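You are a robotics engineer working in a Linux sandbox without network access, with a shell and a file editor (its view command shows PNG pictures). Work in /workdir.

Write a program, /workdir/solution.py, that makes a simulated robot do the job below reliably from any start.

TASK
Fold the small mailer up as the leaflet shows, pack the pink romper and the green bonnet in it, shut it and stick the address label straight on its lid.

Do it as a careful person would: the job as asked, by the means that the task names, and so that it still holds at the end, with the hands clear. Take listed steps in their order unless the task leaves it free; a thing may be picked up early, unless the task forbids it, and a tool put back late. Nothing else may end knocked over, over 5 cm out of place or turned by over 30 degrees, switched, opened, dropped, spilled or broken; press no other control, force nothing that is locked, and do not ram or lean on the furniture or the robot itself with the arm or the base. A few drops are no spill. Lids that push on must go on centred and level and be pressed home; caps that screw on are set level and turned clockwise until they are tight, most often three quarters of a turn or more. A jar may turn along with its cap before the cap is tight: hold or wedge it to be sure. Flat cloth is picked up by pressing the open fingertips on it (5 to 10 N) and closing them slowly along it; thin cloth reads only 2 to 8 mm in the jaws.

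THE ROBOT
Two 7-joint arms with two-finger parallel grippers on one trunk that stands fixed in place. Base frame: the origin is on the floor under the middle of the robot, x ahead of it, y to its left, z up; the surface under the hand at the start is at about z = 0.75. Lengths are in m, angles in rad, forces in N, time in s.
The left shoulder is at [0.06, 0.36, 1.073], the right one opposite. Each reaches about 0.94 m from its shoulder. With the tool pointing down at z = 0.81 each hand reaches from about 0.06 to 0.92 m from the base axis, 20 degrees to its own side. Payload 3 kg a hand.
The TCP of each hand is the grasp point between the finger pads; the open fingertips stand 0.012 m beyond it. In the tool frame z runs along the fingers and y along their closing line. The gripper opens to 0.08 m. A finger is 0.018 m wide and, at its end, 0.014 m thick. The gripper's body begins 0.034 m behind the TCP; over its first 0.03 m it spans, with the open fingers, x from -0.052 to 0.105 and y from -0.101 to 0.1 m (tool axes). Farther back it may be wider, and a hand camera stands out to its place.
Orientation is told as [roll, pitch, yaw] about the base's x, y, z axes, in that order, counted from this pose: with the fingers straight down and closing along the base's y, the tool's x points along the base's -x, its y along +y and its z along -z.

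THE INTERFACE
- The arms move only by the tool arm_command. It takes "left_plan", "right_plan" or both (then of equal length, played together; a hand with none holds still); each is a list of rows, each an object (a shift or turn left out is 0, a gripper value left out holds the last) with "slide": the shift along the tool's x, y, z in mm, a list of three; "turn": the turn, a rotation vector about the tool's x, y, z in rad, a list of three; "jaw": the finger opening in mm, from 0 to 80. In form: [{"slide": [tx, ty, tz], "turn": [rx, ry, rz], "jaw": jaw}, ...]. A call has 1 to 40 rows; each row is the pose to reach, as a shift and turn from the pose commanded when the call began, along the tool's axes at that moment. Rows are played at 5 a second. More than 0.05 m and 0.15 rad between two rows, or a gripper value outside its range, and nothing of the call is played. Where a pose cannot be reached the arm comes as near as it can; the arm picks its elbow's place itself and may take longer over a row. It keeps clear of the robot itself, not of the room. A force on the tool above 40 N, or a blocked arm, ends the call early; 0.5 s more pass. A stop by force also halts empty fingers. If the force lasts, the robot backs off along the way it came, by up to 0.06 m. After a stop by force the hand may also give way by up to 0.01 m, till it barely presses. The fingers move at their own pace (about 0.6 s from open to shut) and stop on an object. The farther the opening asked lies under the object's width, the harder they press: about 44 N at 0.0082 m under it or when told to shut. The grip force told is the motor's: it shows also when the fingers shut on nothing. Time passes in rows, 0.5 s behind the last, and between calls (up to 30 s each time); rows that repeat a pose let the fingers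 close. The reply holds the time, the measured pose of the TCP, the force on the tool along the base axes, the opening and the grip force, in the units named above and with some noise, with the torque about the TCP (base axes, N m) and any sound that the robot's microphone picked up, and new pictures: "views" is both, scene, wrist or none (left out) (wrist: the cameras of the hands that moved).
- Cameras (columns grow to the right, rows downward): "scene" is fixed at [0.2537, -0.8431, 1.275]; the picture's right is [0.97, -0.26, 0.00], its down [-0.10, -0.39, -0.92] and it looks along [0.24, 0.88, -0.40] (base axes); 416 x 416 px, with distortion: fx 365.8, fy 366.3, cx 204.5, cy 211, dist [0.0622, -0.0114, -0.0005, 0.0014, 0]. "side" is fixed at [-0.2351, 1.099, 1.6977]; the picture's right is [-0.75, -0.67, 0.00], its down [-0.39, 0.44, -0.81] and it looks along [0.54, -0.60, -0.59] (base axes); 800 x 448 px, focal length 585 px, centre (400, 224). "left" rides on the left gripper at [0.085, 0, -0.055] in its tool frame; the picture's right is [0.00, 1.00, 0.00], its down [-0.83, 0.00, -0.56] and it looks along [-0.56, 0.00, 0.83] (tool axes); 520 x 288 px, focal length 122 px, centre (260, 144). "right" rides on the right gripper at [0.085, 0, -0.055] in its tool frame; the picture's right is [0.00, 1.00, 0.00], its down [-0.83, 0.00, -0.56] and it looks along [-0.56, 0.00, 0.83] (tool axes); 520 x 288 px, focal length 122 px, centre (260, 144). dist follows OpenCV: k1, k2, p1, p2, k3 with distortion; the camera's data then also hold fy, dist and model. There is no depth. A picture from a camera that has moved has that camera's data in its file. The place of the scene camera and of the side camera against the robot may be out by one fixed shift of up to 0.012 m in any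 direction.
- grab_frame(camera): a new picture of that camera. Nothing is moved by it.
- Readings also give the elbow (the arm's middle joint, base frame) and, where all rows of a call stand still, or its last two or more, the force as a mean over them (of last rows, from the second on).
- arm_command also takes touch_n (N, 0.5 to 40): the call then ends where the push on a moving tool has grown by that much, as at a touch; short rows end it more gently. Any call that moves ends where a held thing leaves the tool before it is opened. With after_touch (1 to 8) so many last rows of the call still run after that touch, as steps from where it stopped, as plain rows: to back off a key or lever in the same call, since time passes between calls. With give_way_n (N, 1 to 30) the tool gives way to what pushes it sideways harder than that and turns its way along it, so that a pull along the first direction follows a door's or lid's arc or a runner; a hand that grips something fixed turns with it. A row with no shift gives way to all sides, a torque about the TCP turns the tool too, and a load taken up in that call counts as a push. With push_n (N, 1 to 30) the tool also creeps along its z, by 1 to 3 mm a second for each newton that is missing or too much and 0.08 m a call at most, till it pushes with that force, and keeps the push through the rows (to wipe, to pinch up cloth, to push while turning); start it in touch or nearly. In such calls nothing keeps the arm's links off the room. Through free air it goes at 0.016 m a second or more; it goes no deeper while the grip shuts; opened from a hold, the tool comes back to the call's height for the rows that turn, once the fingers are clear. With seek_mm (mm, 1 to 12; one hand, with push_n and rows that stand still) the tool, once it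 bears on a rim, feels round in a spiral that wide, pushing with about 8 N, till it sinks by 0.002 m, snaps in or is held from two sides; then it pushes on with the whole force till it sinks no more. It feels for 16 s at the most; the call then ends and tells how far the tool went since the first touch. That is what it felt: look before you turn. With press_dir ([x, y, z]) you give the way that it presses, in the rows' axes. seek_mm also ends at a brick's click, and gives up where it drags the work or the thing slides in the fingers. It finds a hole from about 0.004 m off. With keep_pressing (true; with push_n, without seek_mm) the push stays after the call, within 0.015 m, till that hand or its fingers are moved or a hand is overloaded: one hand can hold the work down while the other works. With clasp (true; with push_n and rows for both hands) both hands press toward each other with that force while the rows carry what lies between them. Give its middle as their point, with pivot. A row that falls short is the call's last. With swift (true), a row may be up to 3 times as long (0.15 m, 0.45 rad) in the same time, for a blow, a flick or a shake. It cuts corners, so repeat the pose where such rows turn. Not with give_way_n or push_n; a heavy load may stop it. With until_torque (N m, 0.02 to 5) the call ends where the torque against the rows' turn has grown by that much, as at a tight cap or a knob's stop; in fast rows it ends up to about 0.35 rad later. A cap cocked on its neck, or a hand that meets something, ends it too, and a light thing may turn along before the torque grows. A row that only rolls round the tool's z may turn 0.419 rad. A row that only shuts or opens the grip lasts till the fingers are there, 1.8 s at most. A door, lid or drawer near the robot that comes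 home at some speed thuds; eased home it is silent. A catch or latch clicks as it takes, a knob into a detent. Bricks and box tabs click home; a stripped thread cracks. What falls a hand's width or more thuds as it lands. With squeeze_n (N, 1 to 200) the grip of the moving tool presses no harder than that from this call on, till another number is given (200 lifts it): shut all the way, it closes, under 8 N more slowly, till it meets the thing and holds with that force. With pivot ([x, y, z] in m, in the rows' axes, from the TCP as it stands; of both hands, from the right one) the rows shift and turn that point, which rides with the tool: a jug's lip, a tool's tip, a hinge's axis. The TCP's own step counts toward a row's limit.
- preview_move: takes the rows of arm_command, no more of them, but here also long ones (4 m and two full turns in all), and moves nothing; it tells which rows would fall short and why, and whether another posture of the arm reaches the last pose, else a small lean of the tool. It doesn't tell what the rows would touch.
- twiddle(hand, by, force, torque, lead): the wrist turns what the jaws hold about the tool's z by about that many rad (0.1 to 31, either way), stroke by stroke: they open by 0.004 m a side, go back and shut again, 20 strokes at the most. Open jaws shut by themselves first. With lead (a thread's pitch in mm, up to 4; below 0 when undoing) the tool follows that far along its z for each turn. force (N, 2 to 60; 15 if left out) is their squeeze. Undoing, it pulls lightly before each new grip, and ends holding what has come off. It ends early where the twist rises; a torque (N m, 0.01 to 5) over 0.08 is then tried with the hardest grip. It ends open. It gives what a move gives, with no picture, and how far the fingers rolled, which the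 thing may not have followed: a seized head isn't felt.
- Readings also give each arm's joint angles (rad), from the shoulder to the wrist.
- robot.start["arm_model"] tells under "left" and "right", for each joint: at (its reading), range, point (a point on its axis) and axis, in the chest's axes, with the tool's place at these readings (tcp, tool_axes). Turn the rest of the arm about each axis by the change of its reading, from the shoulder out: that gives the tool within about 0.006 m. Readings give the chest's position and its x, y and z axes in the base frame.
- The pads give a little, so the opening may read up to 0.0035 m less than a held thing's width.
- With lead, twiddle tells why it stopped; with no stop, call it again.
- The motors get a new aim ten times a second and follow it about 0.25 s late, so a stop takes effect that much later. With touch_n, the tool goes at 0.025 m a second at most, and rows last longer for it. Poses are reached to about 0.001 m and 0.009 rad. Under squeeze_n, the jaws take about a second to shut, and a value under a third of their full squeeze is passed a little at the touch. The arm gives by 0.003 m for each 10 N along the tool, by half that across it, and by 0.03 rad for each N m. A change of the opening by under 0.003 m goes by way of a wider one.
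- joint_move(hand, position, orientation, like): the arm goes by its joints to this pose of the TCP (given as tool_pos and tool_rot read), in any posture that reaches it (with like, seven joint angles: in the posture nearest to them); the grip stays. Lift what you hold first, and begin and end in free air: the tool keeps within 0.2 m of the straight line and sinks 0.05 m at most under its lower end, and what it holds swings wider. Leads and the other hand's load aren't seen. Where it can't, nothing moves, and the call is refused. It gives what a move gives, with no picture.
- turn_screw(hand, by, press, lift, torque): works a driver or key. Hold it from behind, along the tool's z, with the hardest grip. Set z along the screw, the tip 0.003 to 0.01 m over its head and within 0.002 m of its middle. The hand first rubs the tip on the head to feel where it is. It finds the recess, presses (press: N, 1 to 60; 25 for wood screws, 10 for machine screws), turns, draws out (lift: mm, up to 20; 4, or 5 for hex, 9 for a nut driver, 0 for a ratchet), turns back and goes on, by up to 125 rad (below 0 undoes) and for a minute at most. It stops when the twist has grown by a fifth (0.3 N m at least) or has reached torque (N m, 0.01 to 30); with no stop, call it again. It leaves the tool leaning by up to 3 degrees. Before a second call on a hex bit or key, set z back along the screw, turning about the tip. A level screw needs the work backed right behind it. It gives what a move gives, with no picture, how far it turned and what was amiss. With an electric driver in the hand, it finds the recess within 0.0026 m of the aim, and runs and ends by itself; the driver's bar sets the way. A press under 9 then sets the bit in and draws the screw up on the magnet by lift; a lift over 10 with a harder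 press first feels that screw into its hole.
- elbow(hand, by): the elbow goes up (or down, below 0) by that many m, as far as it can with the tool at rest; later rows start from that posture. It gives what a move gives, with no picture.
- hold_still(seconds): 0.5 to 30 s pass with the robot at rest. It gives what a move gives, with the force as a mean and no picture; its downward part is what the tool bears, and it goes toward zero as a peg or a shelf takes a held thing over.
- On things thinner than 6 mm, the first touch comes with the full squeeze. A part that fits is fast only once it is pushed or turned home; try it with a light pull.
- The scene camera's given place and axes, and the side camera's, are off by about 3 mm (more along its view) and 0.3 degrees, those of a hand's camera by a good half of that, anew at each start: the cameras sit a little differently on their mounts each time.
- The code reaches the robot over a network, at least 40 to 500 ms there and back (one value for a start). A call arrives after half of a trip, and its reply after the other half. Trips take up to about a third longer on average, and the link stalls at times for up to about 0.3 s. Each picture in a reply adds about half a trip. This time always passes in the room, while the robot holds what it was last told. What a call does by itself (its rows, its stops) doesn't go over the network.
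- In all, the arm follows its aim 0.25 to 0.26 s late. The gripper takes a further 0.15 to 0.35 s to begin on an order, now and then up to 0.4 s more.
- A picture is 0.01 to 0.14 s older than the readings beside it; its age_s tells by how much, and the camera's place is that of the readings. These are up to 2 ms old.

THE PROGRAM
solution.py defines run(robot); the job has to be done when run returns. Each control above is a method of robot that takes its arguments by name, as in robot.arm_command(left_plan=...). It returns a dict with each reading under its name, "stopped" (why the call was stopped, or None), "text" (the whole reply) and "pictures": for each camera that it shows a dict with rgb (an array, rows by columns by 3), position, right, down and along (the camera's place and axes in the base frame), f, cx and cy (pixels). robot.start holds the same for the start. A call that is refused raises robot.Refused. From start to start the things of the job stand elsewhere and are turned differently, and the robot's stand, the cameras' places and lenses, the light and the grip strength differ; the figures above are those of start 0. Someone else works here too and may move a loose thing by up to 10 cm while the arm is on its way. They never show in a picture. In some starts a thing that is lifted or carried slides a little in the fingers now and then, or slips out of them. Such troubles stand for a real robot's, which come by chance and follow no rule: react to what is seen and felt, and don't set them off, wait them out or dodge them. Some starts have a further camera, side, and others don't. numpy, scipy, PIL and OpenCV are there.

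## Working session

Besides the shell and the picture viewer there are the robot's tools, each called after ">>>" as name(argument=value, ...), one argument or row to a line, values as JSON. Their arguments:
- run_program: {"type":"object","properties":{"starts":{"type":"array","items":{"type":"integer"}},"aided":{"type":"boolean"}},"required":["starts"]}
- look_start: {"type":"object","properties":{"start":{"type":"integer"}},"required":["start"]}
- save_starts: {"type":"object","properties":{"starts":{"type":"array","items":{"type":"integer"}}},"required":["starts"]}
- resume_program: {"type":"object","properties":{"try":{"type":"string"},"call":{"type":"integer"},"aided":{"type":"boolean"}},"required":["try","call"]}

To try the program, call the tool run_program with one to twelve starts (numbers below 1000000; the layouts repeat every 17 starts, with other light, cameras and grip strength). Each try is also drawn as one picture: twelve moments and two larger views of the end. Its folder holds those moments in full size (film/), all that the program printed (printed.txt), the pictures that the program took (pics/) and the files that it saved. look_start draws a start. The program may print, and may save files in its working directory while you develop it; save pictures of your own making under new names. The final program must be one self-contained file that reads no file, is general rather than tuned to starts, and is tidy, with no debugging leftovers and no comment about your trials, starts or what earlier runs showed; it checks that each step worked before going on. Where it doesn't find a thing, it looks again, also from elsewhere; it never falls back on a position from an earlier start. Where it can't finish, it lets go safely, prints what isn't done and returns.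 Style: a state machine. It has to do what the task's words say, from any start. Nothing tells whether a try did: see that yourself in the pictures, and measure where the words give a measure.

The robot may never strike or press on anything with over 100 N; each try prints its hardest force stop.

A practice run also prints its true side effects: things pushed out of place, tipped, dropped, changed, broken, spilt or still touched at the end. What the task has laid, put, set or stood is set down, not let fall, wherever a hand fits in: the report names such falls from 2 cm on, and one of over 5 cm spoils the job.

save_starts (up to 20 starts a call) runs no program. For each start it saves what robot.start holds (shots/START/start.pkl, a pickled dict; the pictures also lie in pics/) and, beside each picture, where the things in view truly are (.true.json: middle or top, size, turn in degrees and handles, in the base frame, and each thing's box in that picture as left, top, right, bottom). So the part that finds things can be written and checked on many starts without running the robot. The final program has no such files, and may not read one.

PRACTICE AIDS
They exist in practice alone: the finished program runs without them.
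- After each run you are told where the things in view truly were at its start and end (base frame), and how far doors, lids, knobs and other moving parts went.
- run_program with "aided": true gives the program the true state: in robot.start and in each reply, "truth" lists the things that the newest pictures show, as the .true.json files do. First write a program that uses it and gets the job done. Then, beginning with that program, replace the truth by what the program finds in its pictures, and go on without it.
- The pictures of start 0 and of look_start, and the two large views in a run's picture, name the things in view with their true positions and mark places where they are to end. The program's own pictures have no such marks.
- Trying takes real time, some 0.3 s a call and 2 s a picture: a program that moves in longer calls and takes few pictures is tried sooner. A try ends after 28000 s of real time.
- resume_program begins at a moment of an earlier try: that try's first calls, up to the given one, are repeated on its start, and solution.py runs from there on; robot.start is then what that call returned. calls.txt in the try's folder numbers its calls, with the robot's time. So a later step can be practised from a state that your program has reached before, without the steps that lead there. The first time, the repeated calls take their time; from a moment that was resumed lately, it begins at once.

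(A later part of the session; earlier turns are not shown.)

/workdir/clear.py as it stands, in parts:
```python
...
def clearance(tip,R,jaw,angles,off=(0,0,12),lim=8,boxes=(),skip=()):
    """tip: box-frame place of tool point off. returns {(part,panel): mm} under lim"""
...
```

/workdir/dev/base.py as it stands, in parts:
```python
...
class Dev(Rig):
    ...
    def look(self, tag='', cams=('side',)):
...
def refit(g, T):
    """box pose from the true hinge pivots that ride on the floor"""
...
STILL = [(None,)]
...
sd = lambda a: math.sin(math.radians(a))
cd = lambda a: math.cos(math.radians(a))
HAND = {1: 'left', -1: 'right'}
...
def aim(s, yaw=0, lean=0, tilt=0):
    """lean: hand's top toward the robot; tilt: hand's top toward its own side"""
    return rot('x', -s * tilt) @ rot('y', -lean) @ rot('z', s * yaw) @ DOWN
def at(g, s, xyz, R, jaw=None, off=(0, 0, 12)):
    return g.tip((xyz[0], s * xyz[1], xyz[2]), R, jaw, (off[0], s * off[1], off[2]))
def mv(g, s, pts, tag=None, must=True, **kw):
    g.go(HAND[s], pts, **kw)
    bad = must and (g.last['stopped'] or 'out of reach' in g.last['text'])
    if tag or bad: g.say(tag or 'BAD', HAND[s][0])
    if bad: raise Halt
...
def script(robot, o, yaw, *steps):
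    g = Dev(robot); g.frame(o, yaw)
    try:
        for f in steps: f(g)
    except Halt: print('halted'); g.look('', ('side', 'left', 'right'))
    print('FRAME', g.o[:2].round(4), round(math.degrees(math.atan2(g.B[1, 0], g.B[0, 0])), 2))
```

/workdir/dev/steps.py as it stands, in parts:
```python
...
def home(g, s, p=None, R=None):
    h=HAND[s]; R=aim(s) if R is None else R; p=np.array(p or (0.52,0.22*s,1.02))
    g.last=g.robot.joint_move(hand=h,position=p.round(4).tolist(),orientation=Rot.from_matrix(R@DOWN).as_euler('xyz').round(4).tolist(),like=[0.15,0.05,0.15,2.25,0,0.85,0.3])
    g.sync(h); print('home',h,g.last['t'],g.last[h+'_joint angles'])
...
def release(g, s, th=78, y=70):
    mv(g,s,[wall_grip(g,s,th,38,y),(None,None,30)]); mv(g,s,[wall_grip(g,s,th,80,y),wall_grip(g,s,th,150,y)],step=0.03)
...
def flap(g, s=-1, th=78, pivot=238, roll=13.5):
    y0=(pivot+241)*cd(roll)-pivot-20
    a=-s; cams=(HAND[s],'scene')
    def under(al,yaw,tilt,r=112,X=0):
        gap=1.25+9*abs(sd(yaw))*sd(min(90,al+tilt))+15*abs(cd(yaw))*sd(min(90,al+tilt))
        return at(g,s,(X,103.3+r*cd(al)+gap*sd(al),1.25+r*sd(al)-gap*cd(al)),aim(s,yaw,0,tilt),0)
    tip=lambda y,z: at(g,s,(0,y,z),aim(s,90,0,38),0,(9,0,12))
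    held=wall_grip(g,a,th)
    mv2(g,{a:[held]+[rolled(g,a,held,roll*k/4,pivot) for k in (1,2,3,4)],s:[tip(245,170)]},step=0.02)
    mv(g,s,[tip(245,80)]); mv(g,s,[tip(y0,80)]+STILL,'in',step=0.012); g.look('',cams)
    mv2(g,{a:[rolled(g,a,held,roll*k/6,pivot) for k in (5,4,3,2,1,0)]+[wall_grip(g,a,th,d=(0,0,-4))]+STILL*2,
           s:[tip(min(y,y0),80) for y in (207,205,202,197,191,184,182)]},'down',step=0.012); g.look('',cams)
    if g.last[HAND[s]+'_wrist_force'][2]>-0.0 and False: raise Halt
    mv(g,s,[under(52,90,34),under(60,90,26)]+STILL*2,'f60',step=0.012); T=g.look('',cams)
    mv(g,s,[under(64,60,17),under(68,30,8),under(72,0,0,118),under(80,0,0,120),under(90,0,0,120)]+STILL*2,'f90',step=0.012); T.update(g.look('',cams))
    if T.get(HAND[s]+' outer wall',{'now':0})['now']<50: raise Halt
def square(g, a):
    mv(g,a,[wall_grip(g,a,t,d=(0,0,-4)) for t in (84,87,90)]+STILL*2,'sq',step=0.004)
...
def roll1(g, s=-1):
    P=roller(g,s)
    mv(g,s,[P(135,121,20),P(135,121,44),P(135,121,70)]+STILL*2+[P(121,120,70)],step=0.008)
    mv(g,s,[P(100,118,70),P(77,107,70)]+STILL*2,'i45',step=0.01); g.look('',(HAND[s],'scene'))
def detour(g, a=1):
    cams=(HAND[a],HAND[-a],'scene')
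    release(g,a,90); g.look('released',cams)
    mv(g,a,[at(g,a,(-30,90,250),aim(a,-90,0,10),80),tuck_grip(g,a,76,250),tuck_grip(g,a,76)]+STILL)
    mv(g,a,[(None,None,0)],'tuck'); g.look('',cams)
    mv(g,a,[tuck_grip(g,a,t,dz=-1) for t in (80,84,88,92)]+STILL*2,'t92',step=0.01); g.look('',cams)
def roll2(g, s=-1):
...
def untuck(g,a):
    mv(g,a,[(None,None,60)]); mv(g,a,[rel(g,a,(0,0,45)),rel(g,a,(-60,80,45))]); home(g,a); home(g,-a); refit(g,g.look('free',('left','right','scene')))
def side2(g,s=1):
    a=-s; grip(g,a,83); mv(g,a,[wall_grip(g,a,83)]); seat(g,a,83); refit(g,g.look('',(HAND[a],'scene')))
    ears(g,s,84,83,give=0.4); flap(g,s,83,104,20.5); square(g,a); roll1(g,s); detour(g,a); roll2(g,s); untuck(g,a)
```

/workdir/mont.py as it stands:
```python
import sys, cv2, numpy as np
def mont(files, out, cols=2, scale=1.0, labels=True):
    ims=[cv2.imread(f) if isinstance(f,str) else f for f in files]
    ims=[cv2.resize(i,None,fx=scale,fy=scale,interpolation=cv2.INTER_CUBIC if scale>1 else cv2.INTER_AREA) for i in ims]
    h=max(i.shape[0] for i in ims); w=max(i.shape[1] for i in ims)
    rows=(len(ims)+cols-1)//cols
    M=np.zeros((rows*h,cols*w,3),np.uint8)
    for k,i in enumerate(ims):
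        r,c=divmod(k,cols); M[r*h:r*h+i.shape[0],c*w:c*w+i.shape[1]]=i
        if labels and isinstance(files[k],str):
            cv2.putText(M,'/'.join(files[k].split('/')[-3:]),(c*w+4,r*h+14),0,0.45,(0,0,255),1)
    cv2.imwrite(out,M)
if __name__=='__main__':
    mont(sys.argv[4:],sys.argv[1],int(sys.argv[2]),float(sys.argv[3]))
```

View /workdir/runs/039_start9/film.png

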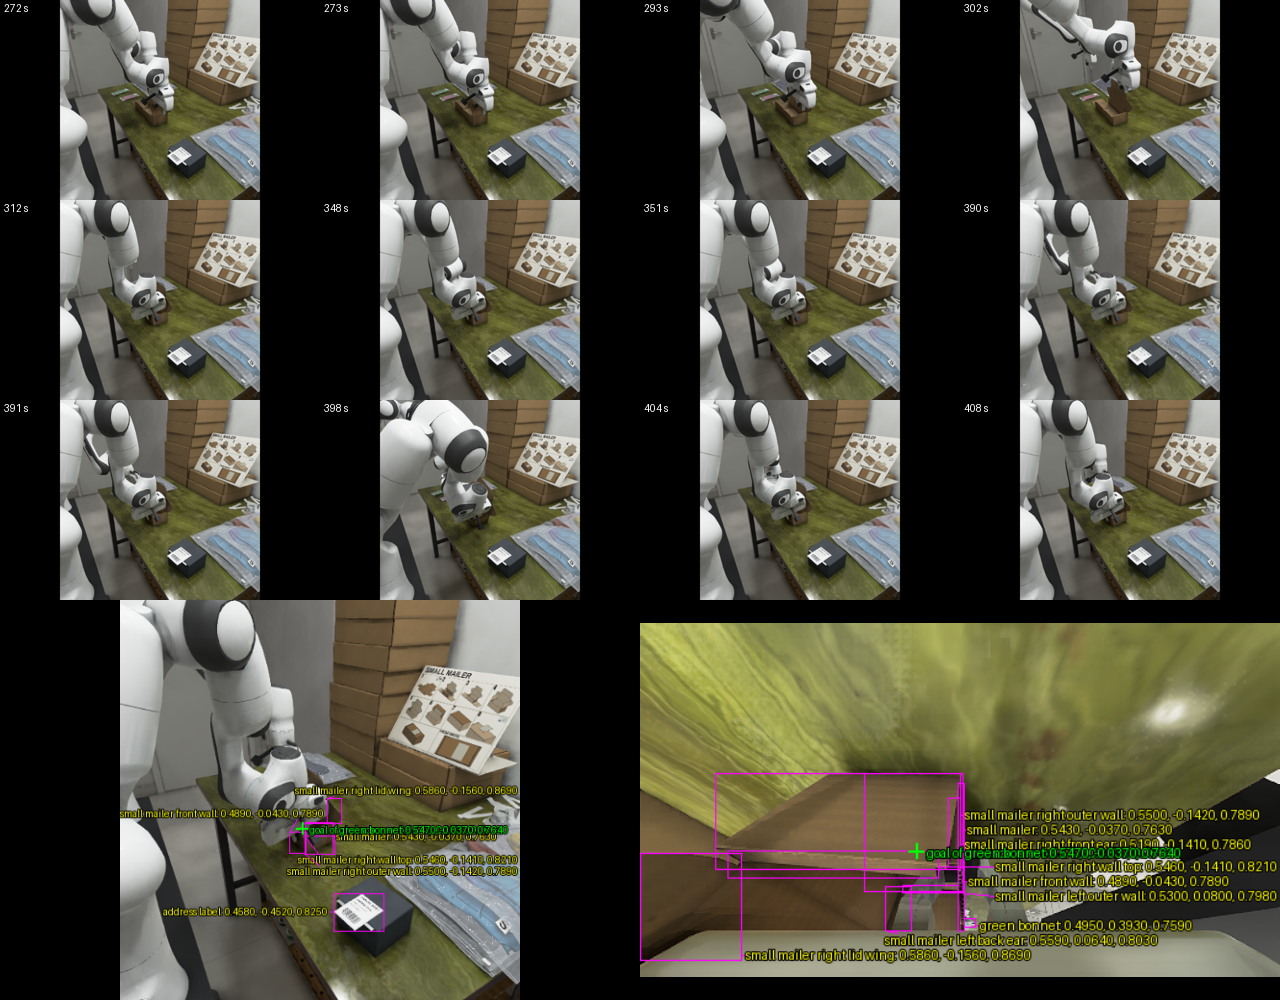

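```bash
cd /workdir
cat > t9.py <<'EOF'
exec(open('/workdir/clear.py').read())
s=1
def under(al,yaw,tilt,r=112,X=0):
    gap=1.25+9*abs(sd(yaw))*sd(min(90,al+tilt))+15*abs(cd(yaw))*sd(min(90,al+tilt))
    return np.array((X,103.3+r*cd(al)+gap*sd(al),1.25+r*sd(al)-gap*cd(al))),aim(s,yaw,0,tilt)
def chk(path):
    path=np.array(path,float); print(path.tolist())
    for a,b in zip(path[:-1],path[1:]):
        w={}
        for k in (0.25,0.5,0.75,1):
            v=a+(b-a)*k; p,R=under(*v)
            for th in (72,92):
                c=clearance(p,R,0,{'back':th,'front':83,'left outer':v[0]-4,'left top':6,'left inner':6,'left back ear':85,'left front ear':85},lim=18,boxes=[('feeder',(-110,330,0),(110,460,77))])
                for kk,d in c.items():
                    if kk[0][:3] in('tip','fin') and kk[1]=='left inner': continue
                    w[kk]=min(w.get(kk,99),d)
        print('  ',b[:3],' '.join('%s/%s:%.0f'%(*k,d) for k,d in sorted(w.items(),key=lambda x:x[1])[:3]))
chk([(44,90,38,112,0),(52,90,34,112,0),(60,90,26,112,0),(64,60,17,112,0),(68,30,8,112,0),(72,0,0,118,0),(90,0,0,120,0)])
chk([(44,90,38,112,0),(52,90,34,112,-20),(54,60,24,114,-22),(56,30,14,116,-22),(60,0,8,118,-20),(72,0,0,118,-14),(90,0,0,120,-14)])
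chk([(44,90,38,112,0),(56,90,30,112,-20),(58,60,24,114,-24),(60,30,16,116,-24),(62,0,10,118,-20),(72,0,0,118,-14),(90,0,0,120,-14)])
EOF
python3 t9.py
```

```text
[[44.0, 90.0, 38.0, 112.0, 0.0], [52.0, 90.0, 34.0, 112.0, 0.0], [60.0, 90.0, 26.0, 112.0, 0.0], [64.0, 60.0, 17.0, 112.0, 0.0], [68.0, 30.0, 8.0, 112.0, 0.0], [72.0, 0.0, 0.0, 118.0, 0.0], [90.0, 0.0, 0.0, 120.0, 0.0]]
   [52. 90. 34.] 
   [60. 90. 26.] 
   [64. 60. 17.] palm/left wing:14
   [68. 30.  8.] palm/lid:0 palm/tuck:0 palm/left wing:2
   [72.  0.  0.] palm/lid:0 palm/tuck:0 palm/left wing:2
   [90.  0.  0.] palm/tuck:14 blk/tuck:15 pilot/tuck:15
[[44.0, 90.0, 38.0, 112.0, 0.0], [52.0, 90.0, 34.0, 112.0, -20.0], [54.0, 60.0, 24.0, 114.0, -22.0], [56.0, 30.0, 14.0, 116.0, -22.0], [60.0, 0.0, 8.0, 118.0, -20.0], [72.0, 0.0, 0.0, 118.0, -14.0], [90.0, 0.0, 0.0, 120.0, -14.0]]
   [52. 90. 34.] 
   [54. 60. 24.] palm/left wing:15
   [56. 30. 14.] palm/left wing:7
   [60.  0.  8.] palm/left wing:9 palm/lid:17
   [72.  0.  0.] pilot/tuck:10
   [90.  0.  0.] pilot/tuck:14 blk/tuck:15
[[44.0, 90.0, 38.0, 112.0, 0.0], [56.0, 90.0, 30.0, 112.0, -20.0], [58.0, 60.0, 24.0, 114.0, -24.0], [60.0, 30.0, 16.0, 116.0, -24.0], [62.0, 0.0, 10.0, 118.0, -20.0], [72.0, 0.0, 0.0, 118.0, -14.0], [90.0, 0.0, 0.0, 120.0, -14.0]]
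   [56. 90. 30.] 
   [58. 60. 24.] palm/left wing:18
   [60. 30. 16.] palm/left wing:13
   [62.  0. 10.] palm/left wing:14 palm/lid:15
   [72.  0.  0.] pilot/tuck:10
   [90.  0.  0.] pilot/tuck:14 blk/tuck:15
```

```bash
cd /workdir && python3 - <<'EOF'
s=open('/workdir/dev/steps.py').read()
a=s.index("    if g.last[HAND[s]+'_wrist_force'][2]>-0.0 and False"); b=s.index("def square")
s=s[:a]+'''    flap2(g,s)
def flap2(g,s):
    cams=(HAND[s],'scene')
    def under(al,yaw,tilt,r=112,X=0):
        gap=1.25+9*abs(sd(yaw))*sd(min(90,al+tilt))+15*abs(cd(yaw))*sd(min(90,al+tilt))
        return at(g,s,(X,103.3+r*cd(al)+gap*sd(al),1.25+r*sd(al)-gap*cd(al)),aim(s,yaw,0,tilt),0)
    mv(g,s,[under(*v) for v in ((56,90,30,112,-20),(58,60,24,114,-24),(60,30,16,116,-24),(62,0,10,118,-20),(72,0,0,118,-14),(80,0,0,120,-14),(90,0,0,120,-14))]+STILL*2,'f90',step=0.012); g.look('',cams)
'''+s[b:]
open('/workdir/dev/steps.py','w').write(s)
EOF
cat > dev/e13.py <<'EOF'
def run(robot):
    script(robot,(0.5543,-0.0354),0.45,t)
def t(g):
    g.jaw['left']=0; g.jaw['right']=0; g.cmd['right']=(g.cmd['right'][0]+[0,0,-0.003],g.cmd['right'][1]); s=1; a=-1
    flap2(g,s); square(g,a); g.look('sq',('left','right')); roll1(g,s); detour(g,a); roll2(g,s); untuck(g,a)
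EOF
cat dev/base.py dev/steps.py dev/e13.py > solution.py
```

```text
(no output)
```

>>> resume_program(
  try="039_start9",
  call=187,
  aided=true,
)

```text
start 9: the program ran to its end; ended at 424 s after 19 calls; force stops 1, the hardest at 40 N; side effects: order box flap is still touched; order box left inner is still touched; picture: runs/040_start9/film.png
truly, at the start (base frame, m): small mailer middle [0.488, -0.049, 0.751], turned -91.0 degrees; pink romper middle [0.526, 0.274, 0.758], turned 7.0 degrees; small mailer inside top [0.492, -0.049, 0.753], turned -91.0 degrees; green bonnet middle [0.495, 0.393, 0.759], turned 9.0 degrees; address label middle [0.458, -0.452, 0.825], turned -81.0 degrees; small mailer left inner wall middle [0.492, 0.158, 0.751], turned to -0.0 degrees (shut 90.0, open 0.0); small mailer left wall top middle [0.491, 0.123, 0.751], turned to -0.0 degrees (shut 90.0, open 0.0); small mailer left outer wall middle [0.49, 0.087, 0.751], turned to -0.0 degrees (shut 90.0, open 0.0); small mailer left back ear middle [0.57, 0.071, 0.751], turned to 0.0 degrees (shut 90.0, open 0.0); small mailer right back ear middle [0.565, -0.171, 0.751], turned to 0.0 degrees (shut 90.0, open 0.0); small mailer right lid wing middle [0.646, -0.167, 0.751], turned to 0.0 degrees (shut 90.0, open 0.0); small mailer left front ear middle [0.411, 0.074, 0.751], turned to -0.0 degrees (shut 90.0, open 0.0); small mailer right wall top middle [0.485, -0.221, 0.751], turned to -0.0 degrees (shut 90.0, open 0.0); small mailer right inner wall middle [0.484, -0.256, 0.751], turned to -0.0 degrees (shut 90.0, open 0.0); small mailer right outer wall middle [0.485, -0.185, 0.751], turned to -0.0 degrees (shut 90.0, open 0.0); small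 mailer left lid wing middle [0.65, 0.064, 0.751], turned to 0.0 degrees (shut 90.0, open 0.0)
truly, at the end (base frame, m): small mailer middle [0.554, -0.042, 0.751], turned -89.0 degrees; pink romper middle [0.526, 0.274, 0.758], turned 7.0 degrees; small mailer inside top [0.558, -0.042, 0.753], turned -89.0 degrees; green bonnet middle [0.495, 0.393, 0.759], turned 9.0 degrees; address label middle [0.458, -0.452, 0.825], turned -81.0 degrees; small mailer left inner wall middle [0.553, 0.036, 0.846], turned to 8.9 degrees (shut 90.0, open 0.0); small mailer left wall top middle [0.552, 0.059, 0.82], turned to 32.4 degrees (shut 90.0, open 0.0); small mailer left lid wing middle [0.606, 0.074, 0.863], turned to 0.0 degrees (shut 90.0, open 0.0); small mailer tuck flap middle [0.612, -0.041, 0.939], turned to -1.2 degrees (shut 90.0, open 0.0); small mailer left outer wall middle [0.552, 0.061, 0.784], turned to 90.3 degrees (shut 90.0, open 0.0); small mailer left front ear middle [0.525, 0.057, 0.782], turned to 89.8 degrees (shut 90.0, open 0.0); small mailer left back ear middle [0.581, 0.058, 0.784], turned to 89.8 degrees (shut 90.0, open 0.0); small mailer lid middle [0.608, -0.041, 0.863], turned to 0.7 degrees (shut 90.0, open 0.0); small mailer right lid wing middle [0.61, -0.157, 0.863], turned to 0.2 degrees (shut 90.0, open 0.0); small mailer front wall middle [0.506, -0.043, 0.784], turned to 90.0 degrees (shut 90.0, open 0.0); small mailer back wall middle [0.604, -0.041, 0.784], turned to 86.9 degrees (shut 90.0, open 0.0)
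truly, parts that move: small mailer left inner wall turns from 90 (shut) to 0 (open) degrees: -0 at the start, -0 to 13 on the way, 8.9 at the end; small mailer left wall top turns from 90 (shut) to 0 (open) degrees: -0 at the start, -0 to 35.4 on the way, 32.4 at the end; small mailer left outer wall turns from 90 (shut) to 0 (open) degrees: -0 at the start, -0 to 90.4 on the way, 90.3 at the end; small mailer left back ear turns from 90 (shut) to 0 (open) degrees: 0 at the start, -1.1 to 140.4 on the way, 89.8 at the end; small mailer right back ear turns from 90 (shut) to 0 (open) degrees: 0 at the start, 0 to 89.9 on the way, 89.4 at the end; small mailer right lid wing turns from 90 (shut) to 0 (open) degrees: 0 at the start, 0 to 0.3 on the way, 0.2 at the end; small mailer left front ear turns from 90 (shut) to 0 (open) degrees: -0 at the start, -0.7 to 142.4 on the way, 89.8 at the end; small mailer right wall top turns from 90 (shut) to 0 (open) degrees: -0 at the start, -0 to 92.2 on the way, 83.5 at the end
f90 t=406 l(-14.7 119.5 121.7) F(0.0 0.4 1.0) w0.4 g30
  LOOK  fw=82 lbe=89 lfe=88 liw=4 low=85 lwt=5 rfe=89 riw=95 row=90 rwt=84 box[1.0, 0.0, 2.0] yaw1 tilt0
sq t=409 r(-48.1 -69.6 39.5) F(-0.5 -1.6 14.3) w2.5 g39
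  LOOK sq fw=90 lfe=89 liw=4 low=86 lwt=5 rbe=89 rfe=89 riw=96 row=90 rwt=84 box[1.0, 0.0, 2.0] yaw1 tilt0
i45 t=415 l(-11.9 111.9 107.4) F(0.3 2.1 -0.6) w69.7 g0
  LOOK  fw=90 lbe=90 lfe=90 liw=13 low=90 lwt=34 rbe=89 rfe=89 riw=96 row=90 rwt=84 box[1.0, 0.0, 2.0] yaw1 tilt0
  LOOK released lbe=90 lfe=90 liw=11 low=90 lwt=35 riw=96 row=90 rwt=84 box[1.0, -1.0, 1.0] yaw1 tilt0
BAD t=422 r(101.3 -59.5 209.9) F(-0.1 0.8 2.8) w79.7 g0 STOP row 10 (right hand): the force on the tool passed its limit at 40 N (the readings are from after the stop); the command
halted
  LOOK  bw=87 fw=90 lbe=90 lfe=90 liw=9 low=90 lwt=32 l=1 tf=-1 box[-0.0, -7.0, 1.0] yaw1 tilt0
FRAME [ 0.5543 -0.0354] 0.45
```

```bash
cd /workdir && cat runs/040_start9/calls.txt | sed -n '188,200p' | tr '\n' ';'; python3 - <<'EOF'
s=open('/workdir/dev/steps.py').read()
s=s.replace("square(g,a); roll1(g,s); detour(g,a); roll2(g,s); untuck(g,a)","square(g,a); roll1(g,s); roll2(g,s); release(g,a,90)")
open('/workdir/dev/steps.py','w').write(s)
EOF
cat > dev/e13.py <<'EOF'
def run(robot):
    script(robot,(0.555,-0.0354),0.7,t)
def t(g):
    g.jaw['left']=70; g.jaw['right']=0; g.cmd['right']=(g.cmd['right'][0]+[0,0,-0.003],g.cmd['right'][1]); s=1; a=-1
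    roll2(g,s); release(g,a,90); home(g,a); home(g,s,(0.47,0.27,0.98)); refit(g,g.look('free',('left','right','scene')))
    T=g.look('',('left',)); print(T['pink romper']); print(T['green bonnet'])
EOF
cat dev/base.py dev/steps.py dev/e13.py > solution.py
```

```text
188 406.5 s arm_command;189 406.7 s grab_frame;190 407.0 s grab_frame;191 408.9 s arm_command;192 409.1 s grab_frame;193 409.4 s grab_frame;194 412.6 s arm_command;195 415.0 s arm_command;196 415.2 s grab_frame;197 415.5 s grab_frame;198 417.1 s arm_command;199 418.8 s arm_command;200 419.0 s grab_frame;
```

>>> resume_program(
  try="040_start9",
  call=197,
  aided=true,
)

```text
start 9: the program ran to its end; ended at 445 s after 23 calls; force stops 0; side effects: none; picture: runs/041_start9/film.png
truly, at the start (base frame, m): small mailer middle [0.488, -0.049, 0.751], turned -91.0 degrees; pink romper middle [0.526, 0.274, 0.758], turned 7.0 degrees; small mailer inside top [0.492, -0.049, 0.753], turned -91.0 degrees; green bonnet middle [0.495, 0.393, 0.759], turned 9.0 degrees; address label middle [0.458, -0.452, 0.825], turned -81.0 degrees; small mailer left inner wall middle [0.492, 0.158, 0.751], turned to -0.0 degrees (shut 90.0, open 0.0); small mailer left wall top middle [0.491, 0.123, 0.751], turned to -0.0 degrees (shut 90.0, open 0.0); small mailer left outer wall middle [0.49, 0.087, 0.751], turned to -0.0 degrees (shut 90.0, open 0.0); small mailer left back ear middle [0.57, 0.071, 0.751], turned to 0.0 degrees (shut 90.0, open 0.0); small mailer right back ear middle [0.565, -0.171, 0.751], turned to 0.0 degrees (shut 90.0, open 0.0); small mailer right lid wing middle [0.646, -0.167, 0.751], turned to 0.0 degrees (shut 90.0, open 0.0); small mailer left front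 ear middle [0.411, 0.074, 0.751], turned to -0.0 degrees (shut 90.0, open 0.0); small mailer right wall top middle [0.485, -0.221, 0.751], turned to -0.0 degrees (shut 90.0, open 0.0); small mailer right inner wall middle [0.484, -0.256, 0.751], turned to -0.0 degrees (shut 90.0, open 0.0); small mailer right outer wall middle [0.485, -0.185, 0.751], turned to -0.0 degrees (shut 90.0, open 0.0); small mailer left lid wing middle [0.65, 0.064, 0.751], turned to 0.0 degrees (shut 90.0, open 0.0)
truly, at the end (base frame, m): small mailer middle [0.552, -0.036, 0.751], turned -89.0 degrees; pink romper middle [0.526, 0.274, 0.758], turned 7.0 degrees; small mailer inside top [0.556, -0.036, 0.753], turned -89.0 degrees; green bonnet middle [0.495, 0.393, 0.759], turned 9.0 degrees; address label middle [0.458, -0.452, 0.825], turned -81.0 degrees; small mailer right lid wing middle [0.611, -0.15, 0.863], turned to 0.2 degrees (shut 90.0, open 0.0); small mailer right wall top middle [0.554, -0.136, 0.817], turned to 83.3 degrees (shut 90.0, open 0.0); small mailer tuck flap middle [0.614, -0.034, 0.939], turned to -0.8 degrees (shut 90.0, open 0.0); small mailer right outer wall middle [0.554, -0.139, 0.784], turned to 89.6 degrees (shut 90.0, open 0.0); small mailer right inner wall middle [0.554, -0.132, 0.786], turned to 96.0 degrees (shut 90.0, open 0.0); small mailer lid middle [0.608, -0.035, 0.863], turned to 0.2 degrees (shut 90.0, open 0.0); small mailer right back ear middle [0.583, -0.135, 0.784], turned to 89.4 degrees (shut 90.0, open 0.0); small mailer left lid wing middle [0.606, 0.081, 0.863], turned to 0.0 degrees (shut 90.0, open 0.0); small mailer left wall top middle [0.55, 0.065, 0.817], turned to 87.9 degrees (shut 90.0, open 0.0); small mailer left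 outer wall middle [0.55, 0.068, 0.784], turned to 89.6 degrees (shut 90.0, open 0.0); small mailer left inner wall middle [0.55, 0.061, 0.785], turned to 91.4 degrees (shut 90.0, open 0.0)
truly, parts that move: small mailer left inner wall turns from 90 (shut) to 0 (open) degrees: -0 at the start, -0 to 111 on the way, 91.4 at the end; small mailer left wall top turns from 90 (shut) to 0 (open) degrees: -0 at the start, -0 to 99.1 on the way, 87.9 at the end; small mailer left outer wall turns from 90 (shut) to 0 (open) degrees: -0 at the start, -0 to 90.4 on the way, 89.6 at the end; small mailer left back ear turns from 90 (shut) to 0 (open) degrees: 0 at the start, 0 to 90 on the way, 89.4 at the end; small mailer right back ear turns from 90 (shut) to 0 (open) degrees: 0 at the start, 0 to 89.4 on the way, 89.4 at the end; small mailer right lid wing turns from 90 (shut) to 0 (open) degrees: 0 at the start, 0 to 0.2 on the way, 0.2 at the end; small mailer left front ear turns from 90 (shut) to 0 (open) degrees: -0 at the start, -0 to 90 on the way, 89.4 at the end; small mailer right wall top turns from 90 (shut) to 0 (open) degrees: -0 at the start, -0 to 83.9 on the way, 83.3 at the end
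i90 t=418 l(-12.2 87.0 70.0) F(0.5 0.3 1.4) w69.6 g0
  LOOK  fw=90 lbe=90 lfe=90 liw=10 low=90 lwt=79 rfe=89 riw=96 row=90 rwt=84 box[0.0, 0.0, 2.0] yaw1 tilt0
i135 t=422 l(-12.4 83.8 26.8) F(0.1 -1.4 1.0) w46.9 g0
  LOOK  fw=90 lbe=89 lfe=89 liw=40 low=90 lwt=98 rbe=89 rfe=89 riw=96 row=90 rwt=84 box[-1.0, 0.0, 1.0] yaw1 tilt0
j28 t=424 l(-12.0 91.8 26.8) F(-0.2 -1.8 0.6) w28.2 g1
shut t=426 l(-10.7 101.0 29.7) F(-1.2 2.4 7.5) w9.0 g39
  LOOK  fw=90 lbe=90 lfe=90 liw=111 low=90 lwt=69 rbe=89 rfe=89 riw=96 row=90 rwt=83 box[0.0, 1.0, 1.0] yaw1 tilt0
z15 t=430 l(-10.2 100.9 22.2) F(-3.5 3.5 15.9) w9.5 g10 | heard: click
  LOOK  fw=90 lbe=90 lfe=90 liw=94 low=90 lwt=87 rbe=89 rfe=89 riw=96 row=90 rwt=83 box[0.0, 0.0, 1.0] yaw1 tilt0
open t=432 l(-10.3 100.9 22.1) F(1.7 0.8 5.2) w30.7 g0
  LOOK  fw=90 lbe=90 lfe=90 liw=91 low=90 lwt=88 rbe=89 rfe=89 riw=96 row=90 rwt=83 box[0.0, 0.0, 1.0] yaw1 tilt0
  LOOK rest bw=87 fw=90 lwt=88 rbe=89 rfe=89 riw=96 row=90 rwt=83 box[0.0, 1.0, 2.0] yaw1 tilt0
home right 442.0 [0.098, -0.138, 0.194, 2.365, 0.033, 0.913, 0.272]
home left 443.9 [0.101, -0.253, 0.115, 2.608, 0.045, 0.782, 0.182]
  LOOK free lfe=89 liw=91 low=90 lwt=88 rbe=89 rfe=89 riw=96 row=90 rwt=83 tf=-1 box[-3.0, -1.0, 1.0] yaw1 tilt0
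  frame 0.5520 -0.0357 1.1 n=3
  LOOK  liw=91 low=90 lwt=88 rbe=89 riw=96 row=90 rwt=83 tf=-1 box[-0.0, -0.0, 1.0] yaw1 tilt0
{'name': 'pink romper', 'centre': [0.526, 0.274, 0.758], 'size': [0.148, 0.053, 0.017], 'yaw': 7.0, 'tilt': 0, 'foot_top_z': [0.75, 0.767]}
{'name': 'green bonnet', 'centre': [0.495, 0.393, 0.759], 'size': [0.148, 0.053, 0.018], 'yaw': 9.0, 'tilt': 3, 'foot_top_z': [0.748, 0.769]}
FRAME [ 0.552  -0.0357] 1.11
```

```bash
cd /workdir && tail -2 runs/041_start9/calls.txt; ls runs/041_start9/pics | tail -8; python3 mont.py v/a.png 1 2.0 $(ls runs/041_start9/pics/*left.png | tail -1)
```

```text
219 444.8 s grab_frame
220 445.1 s grab_frame
252_left.json
252_left.png
253_right.json
253_right.png
254_scene.json
254_scene.png
255_left.json
255_left.png
```

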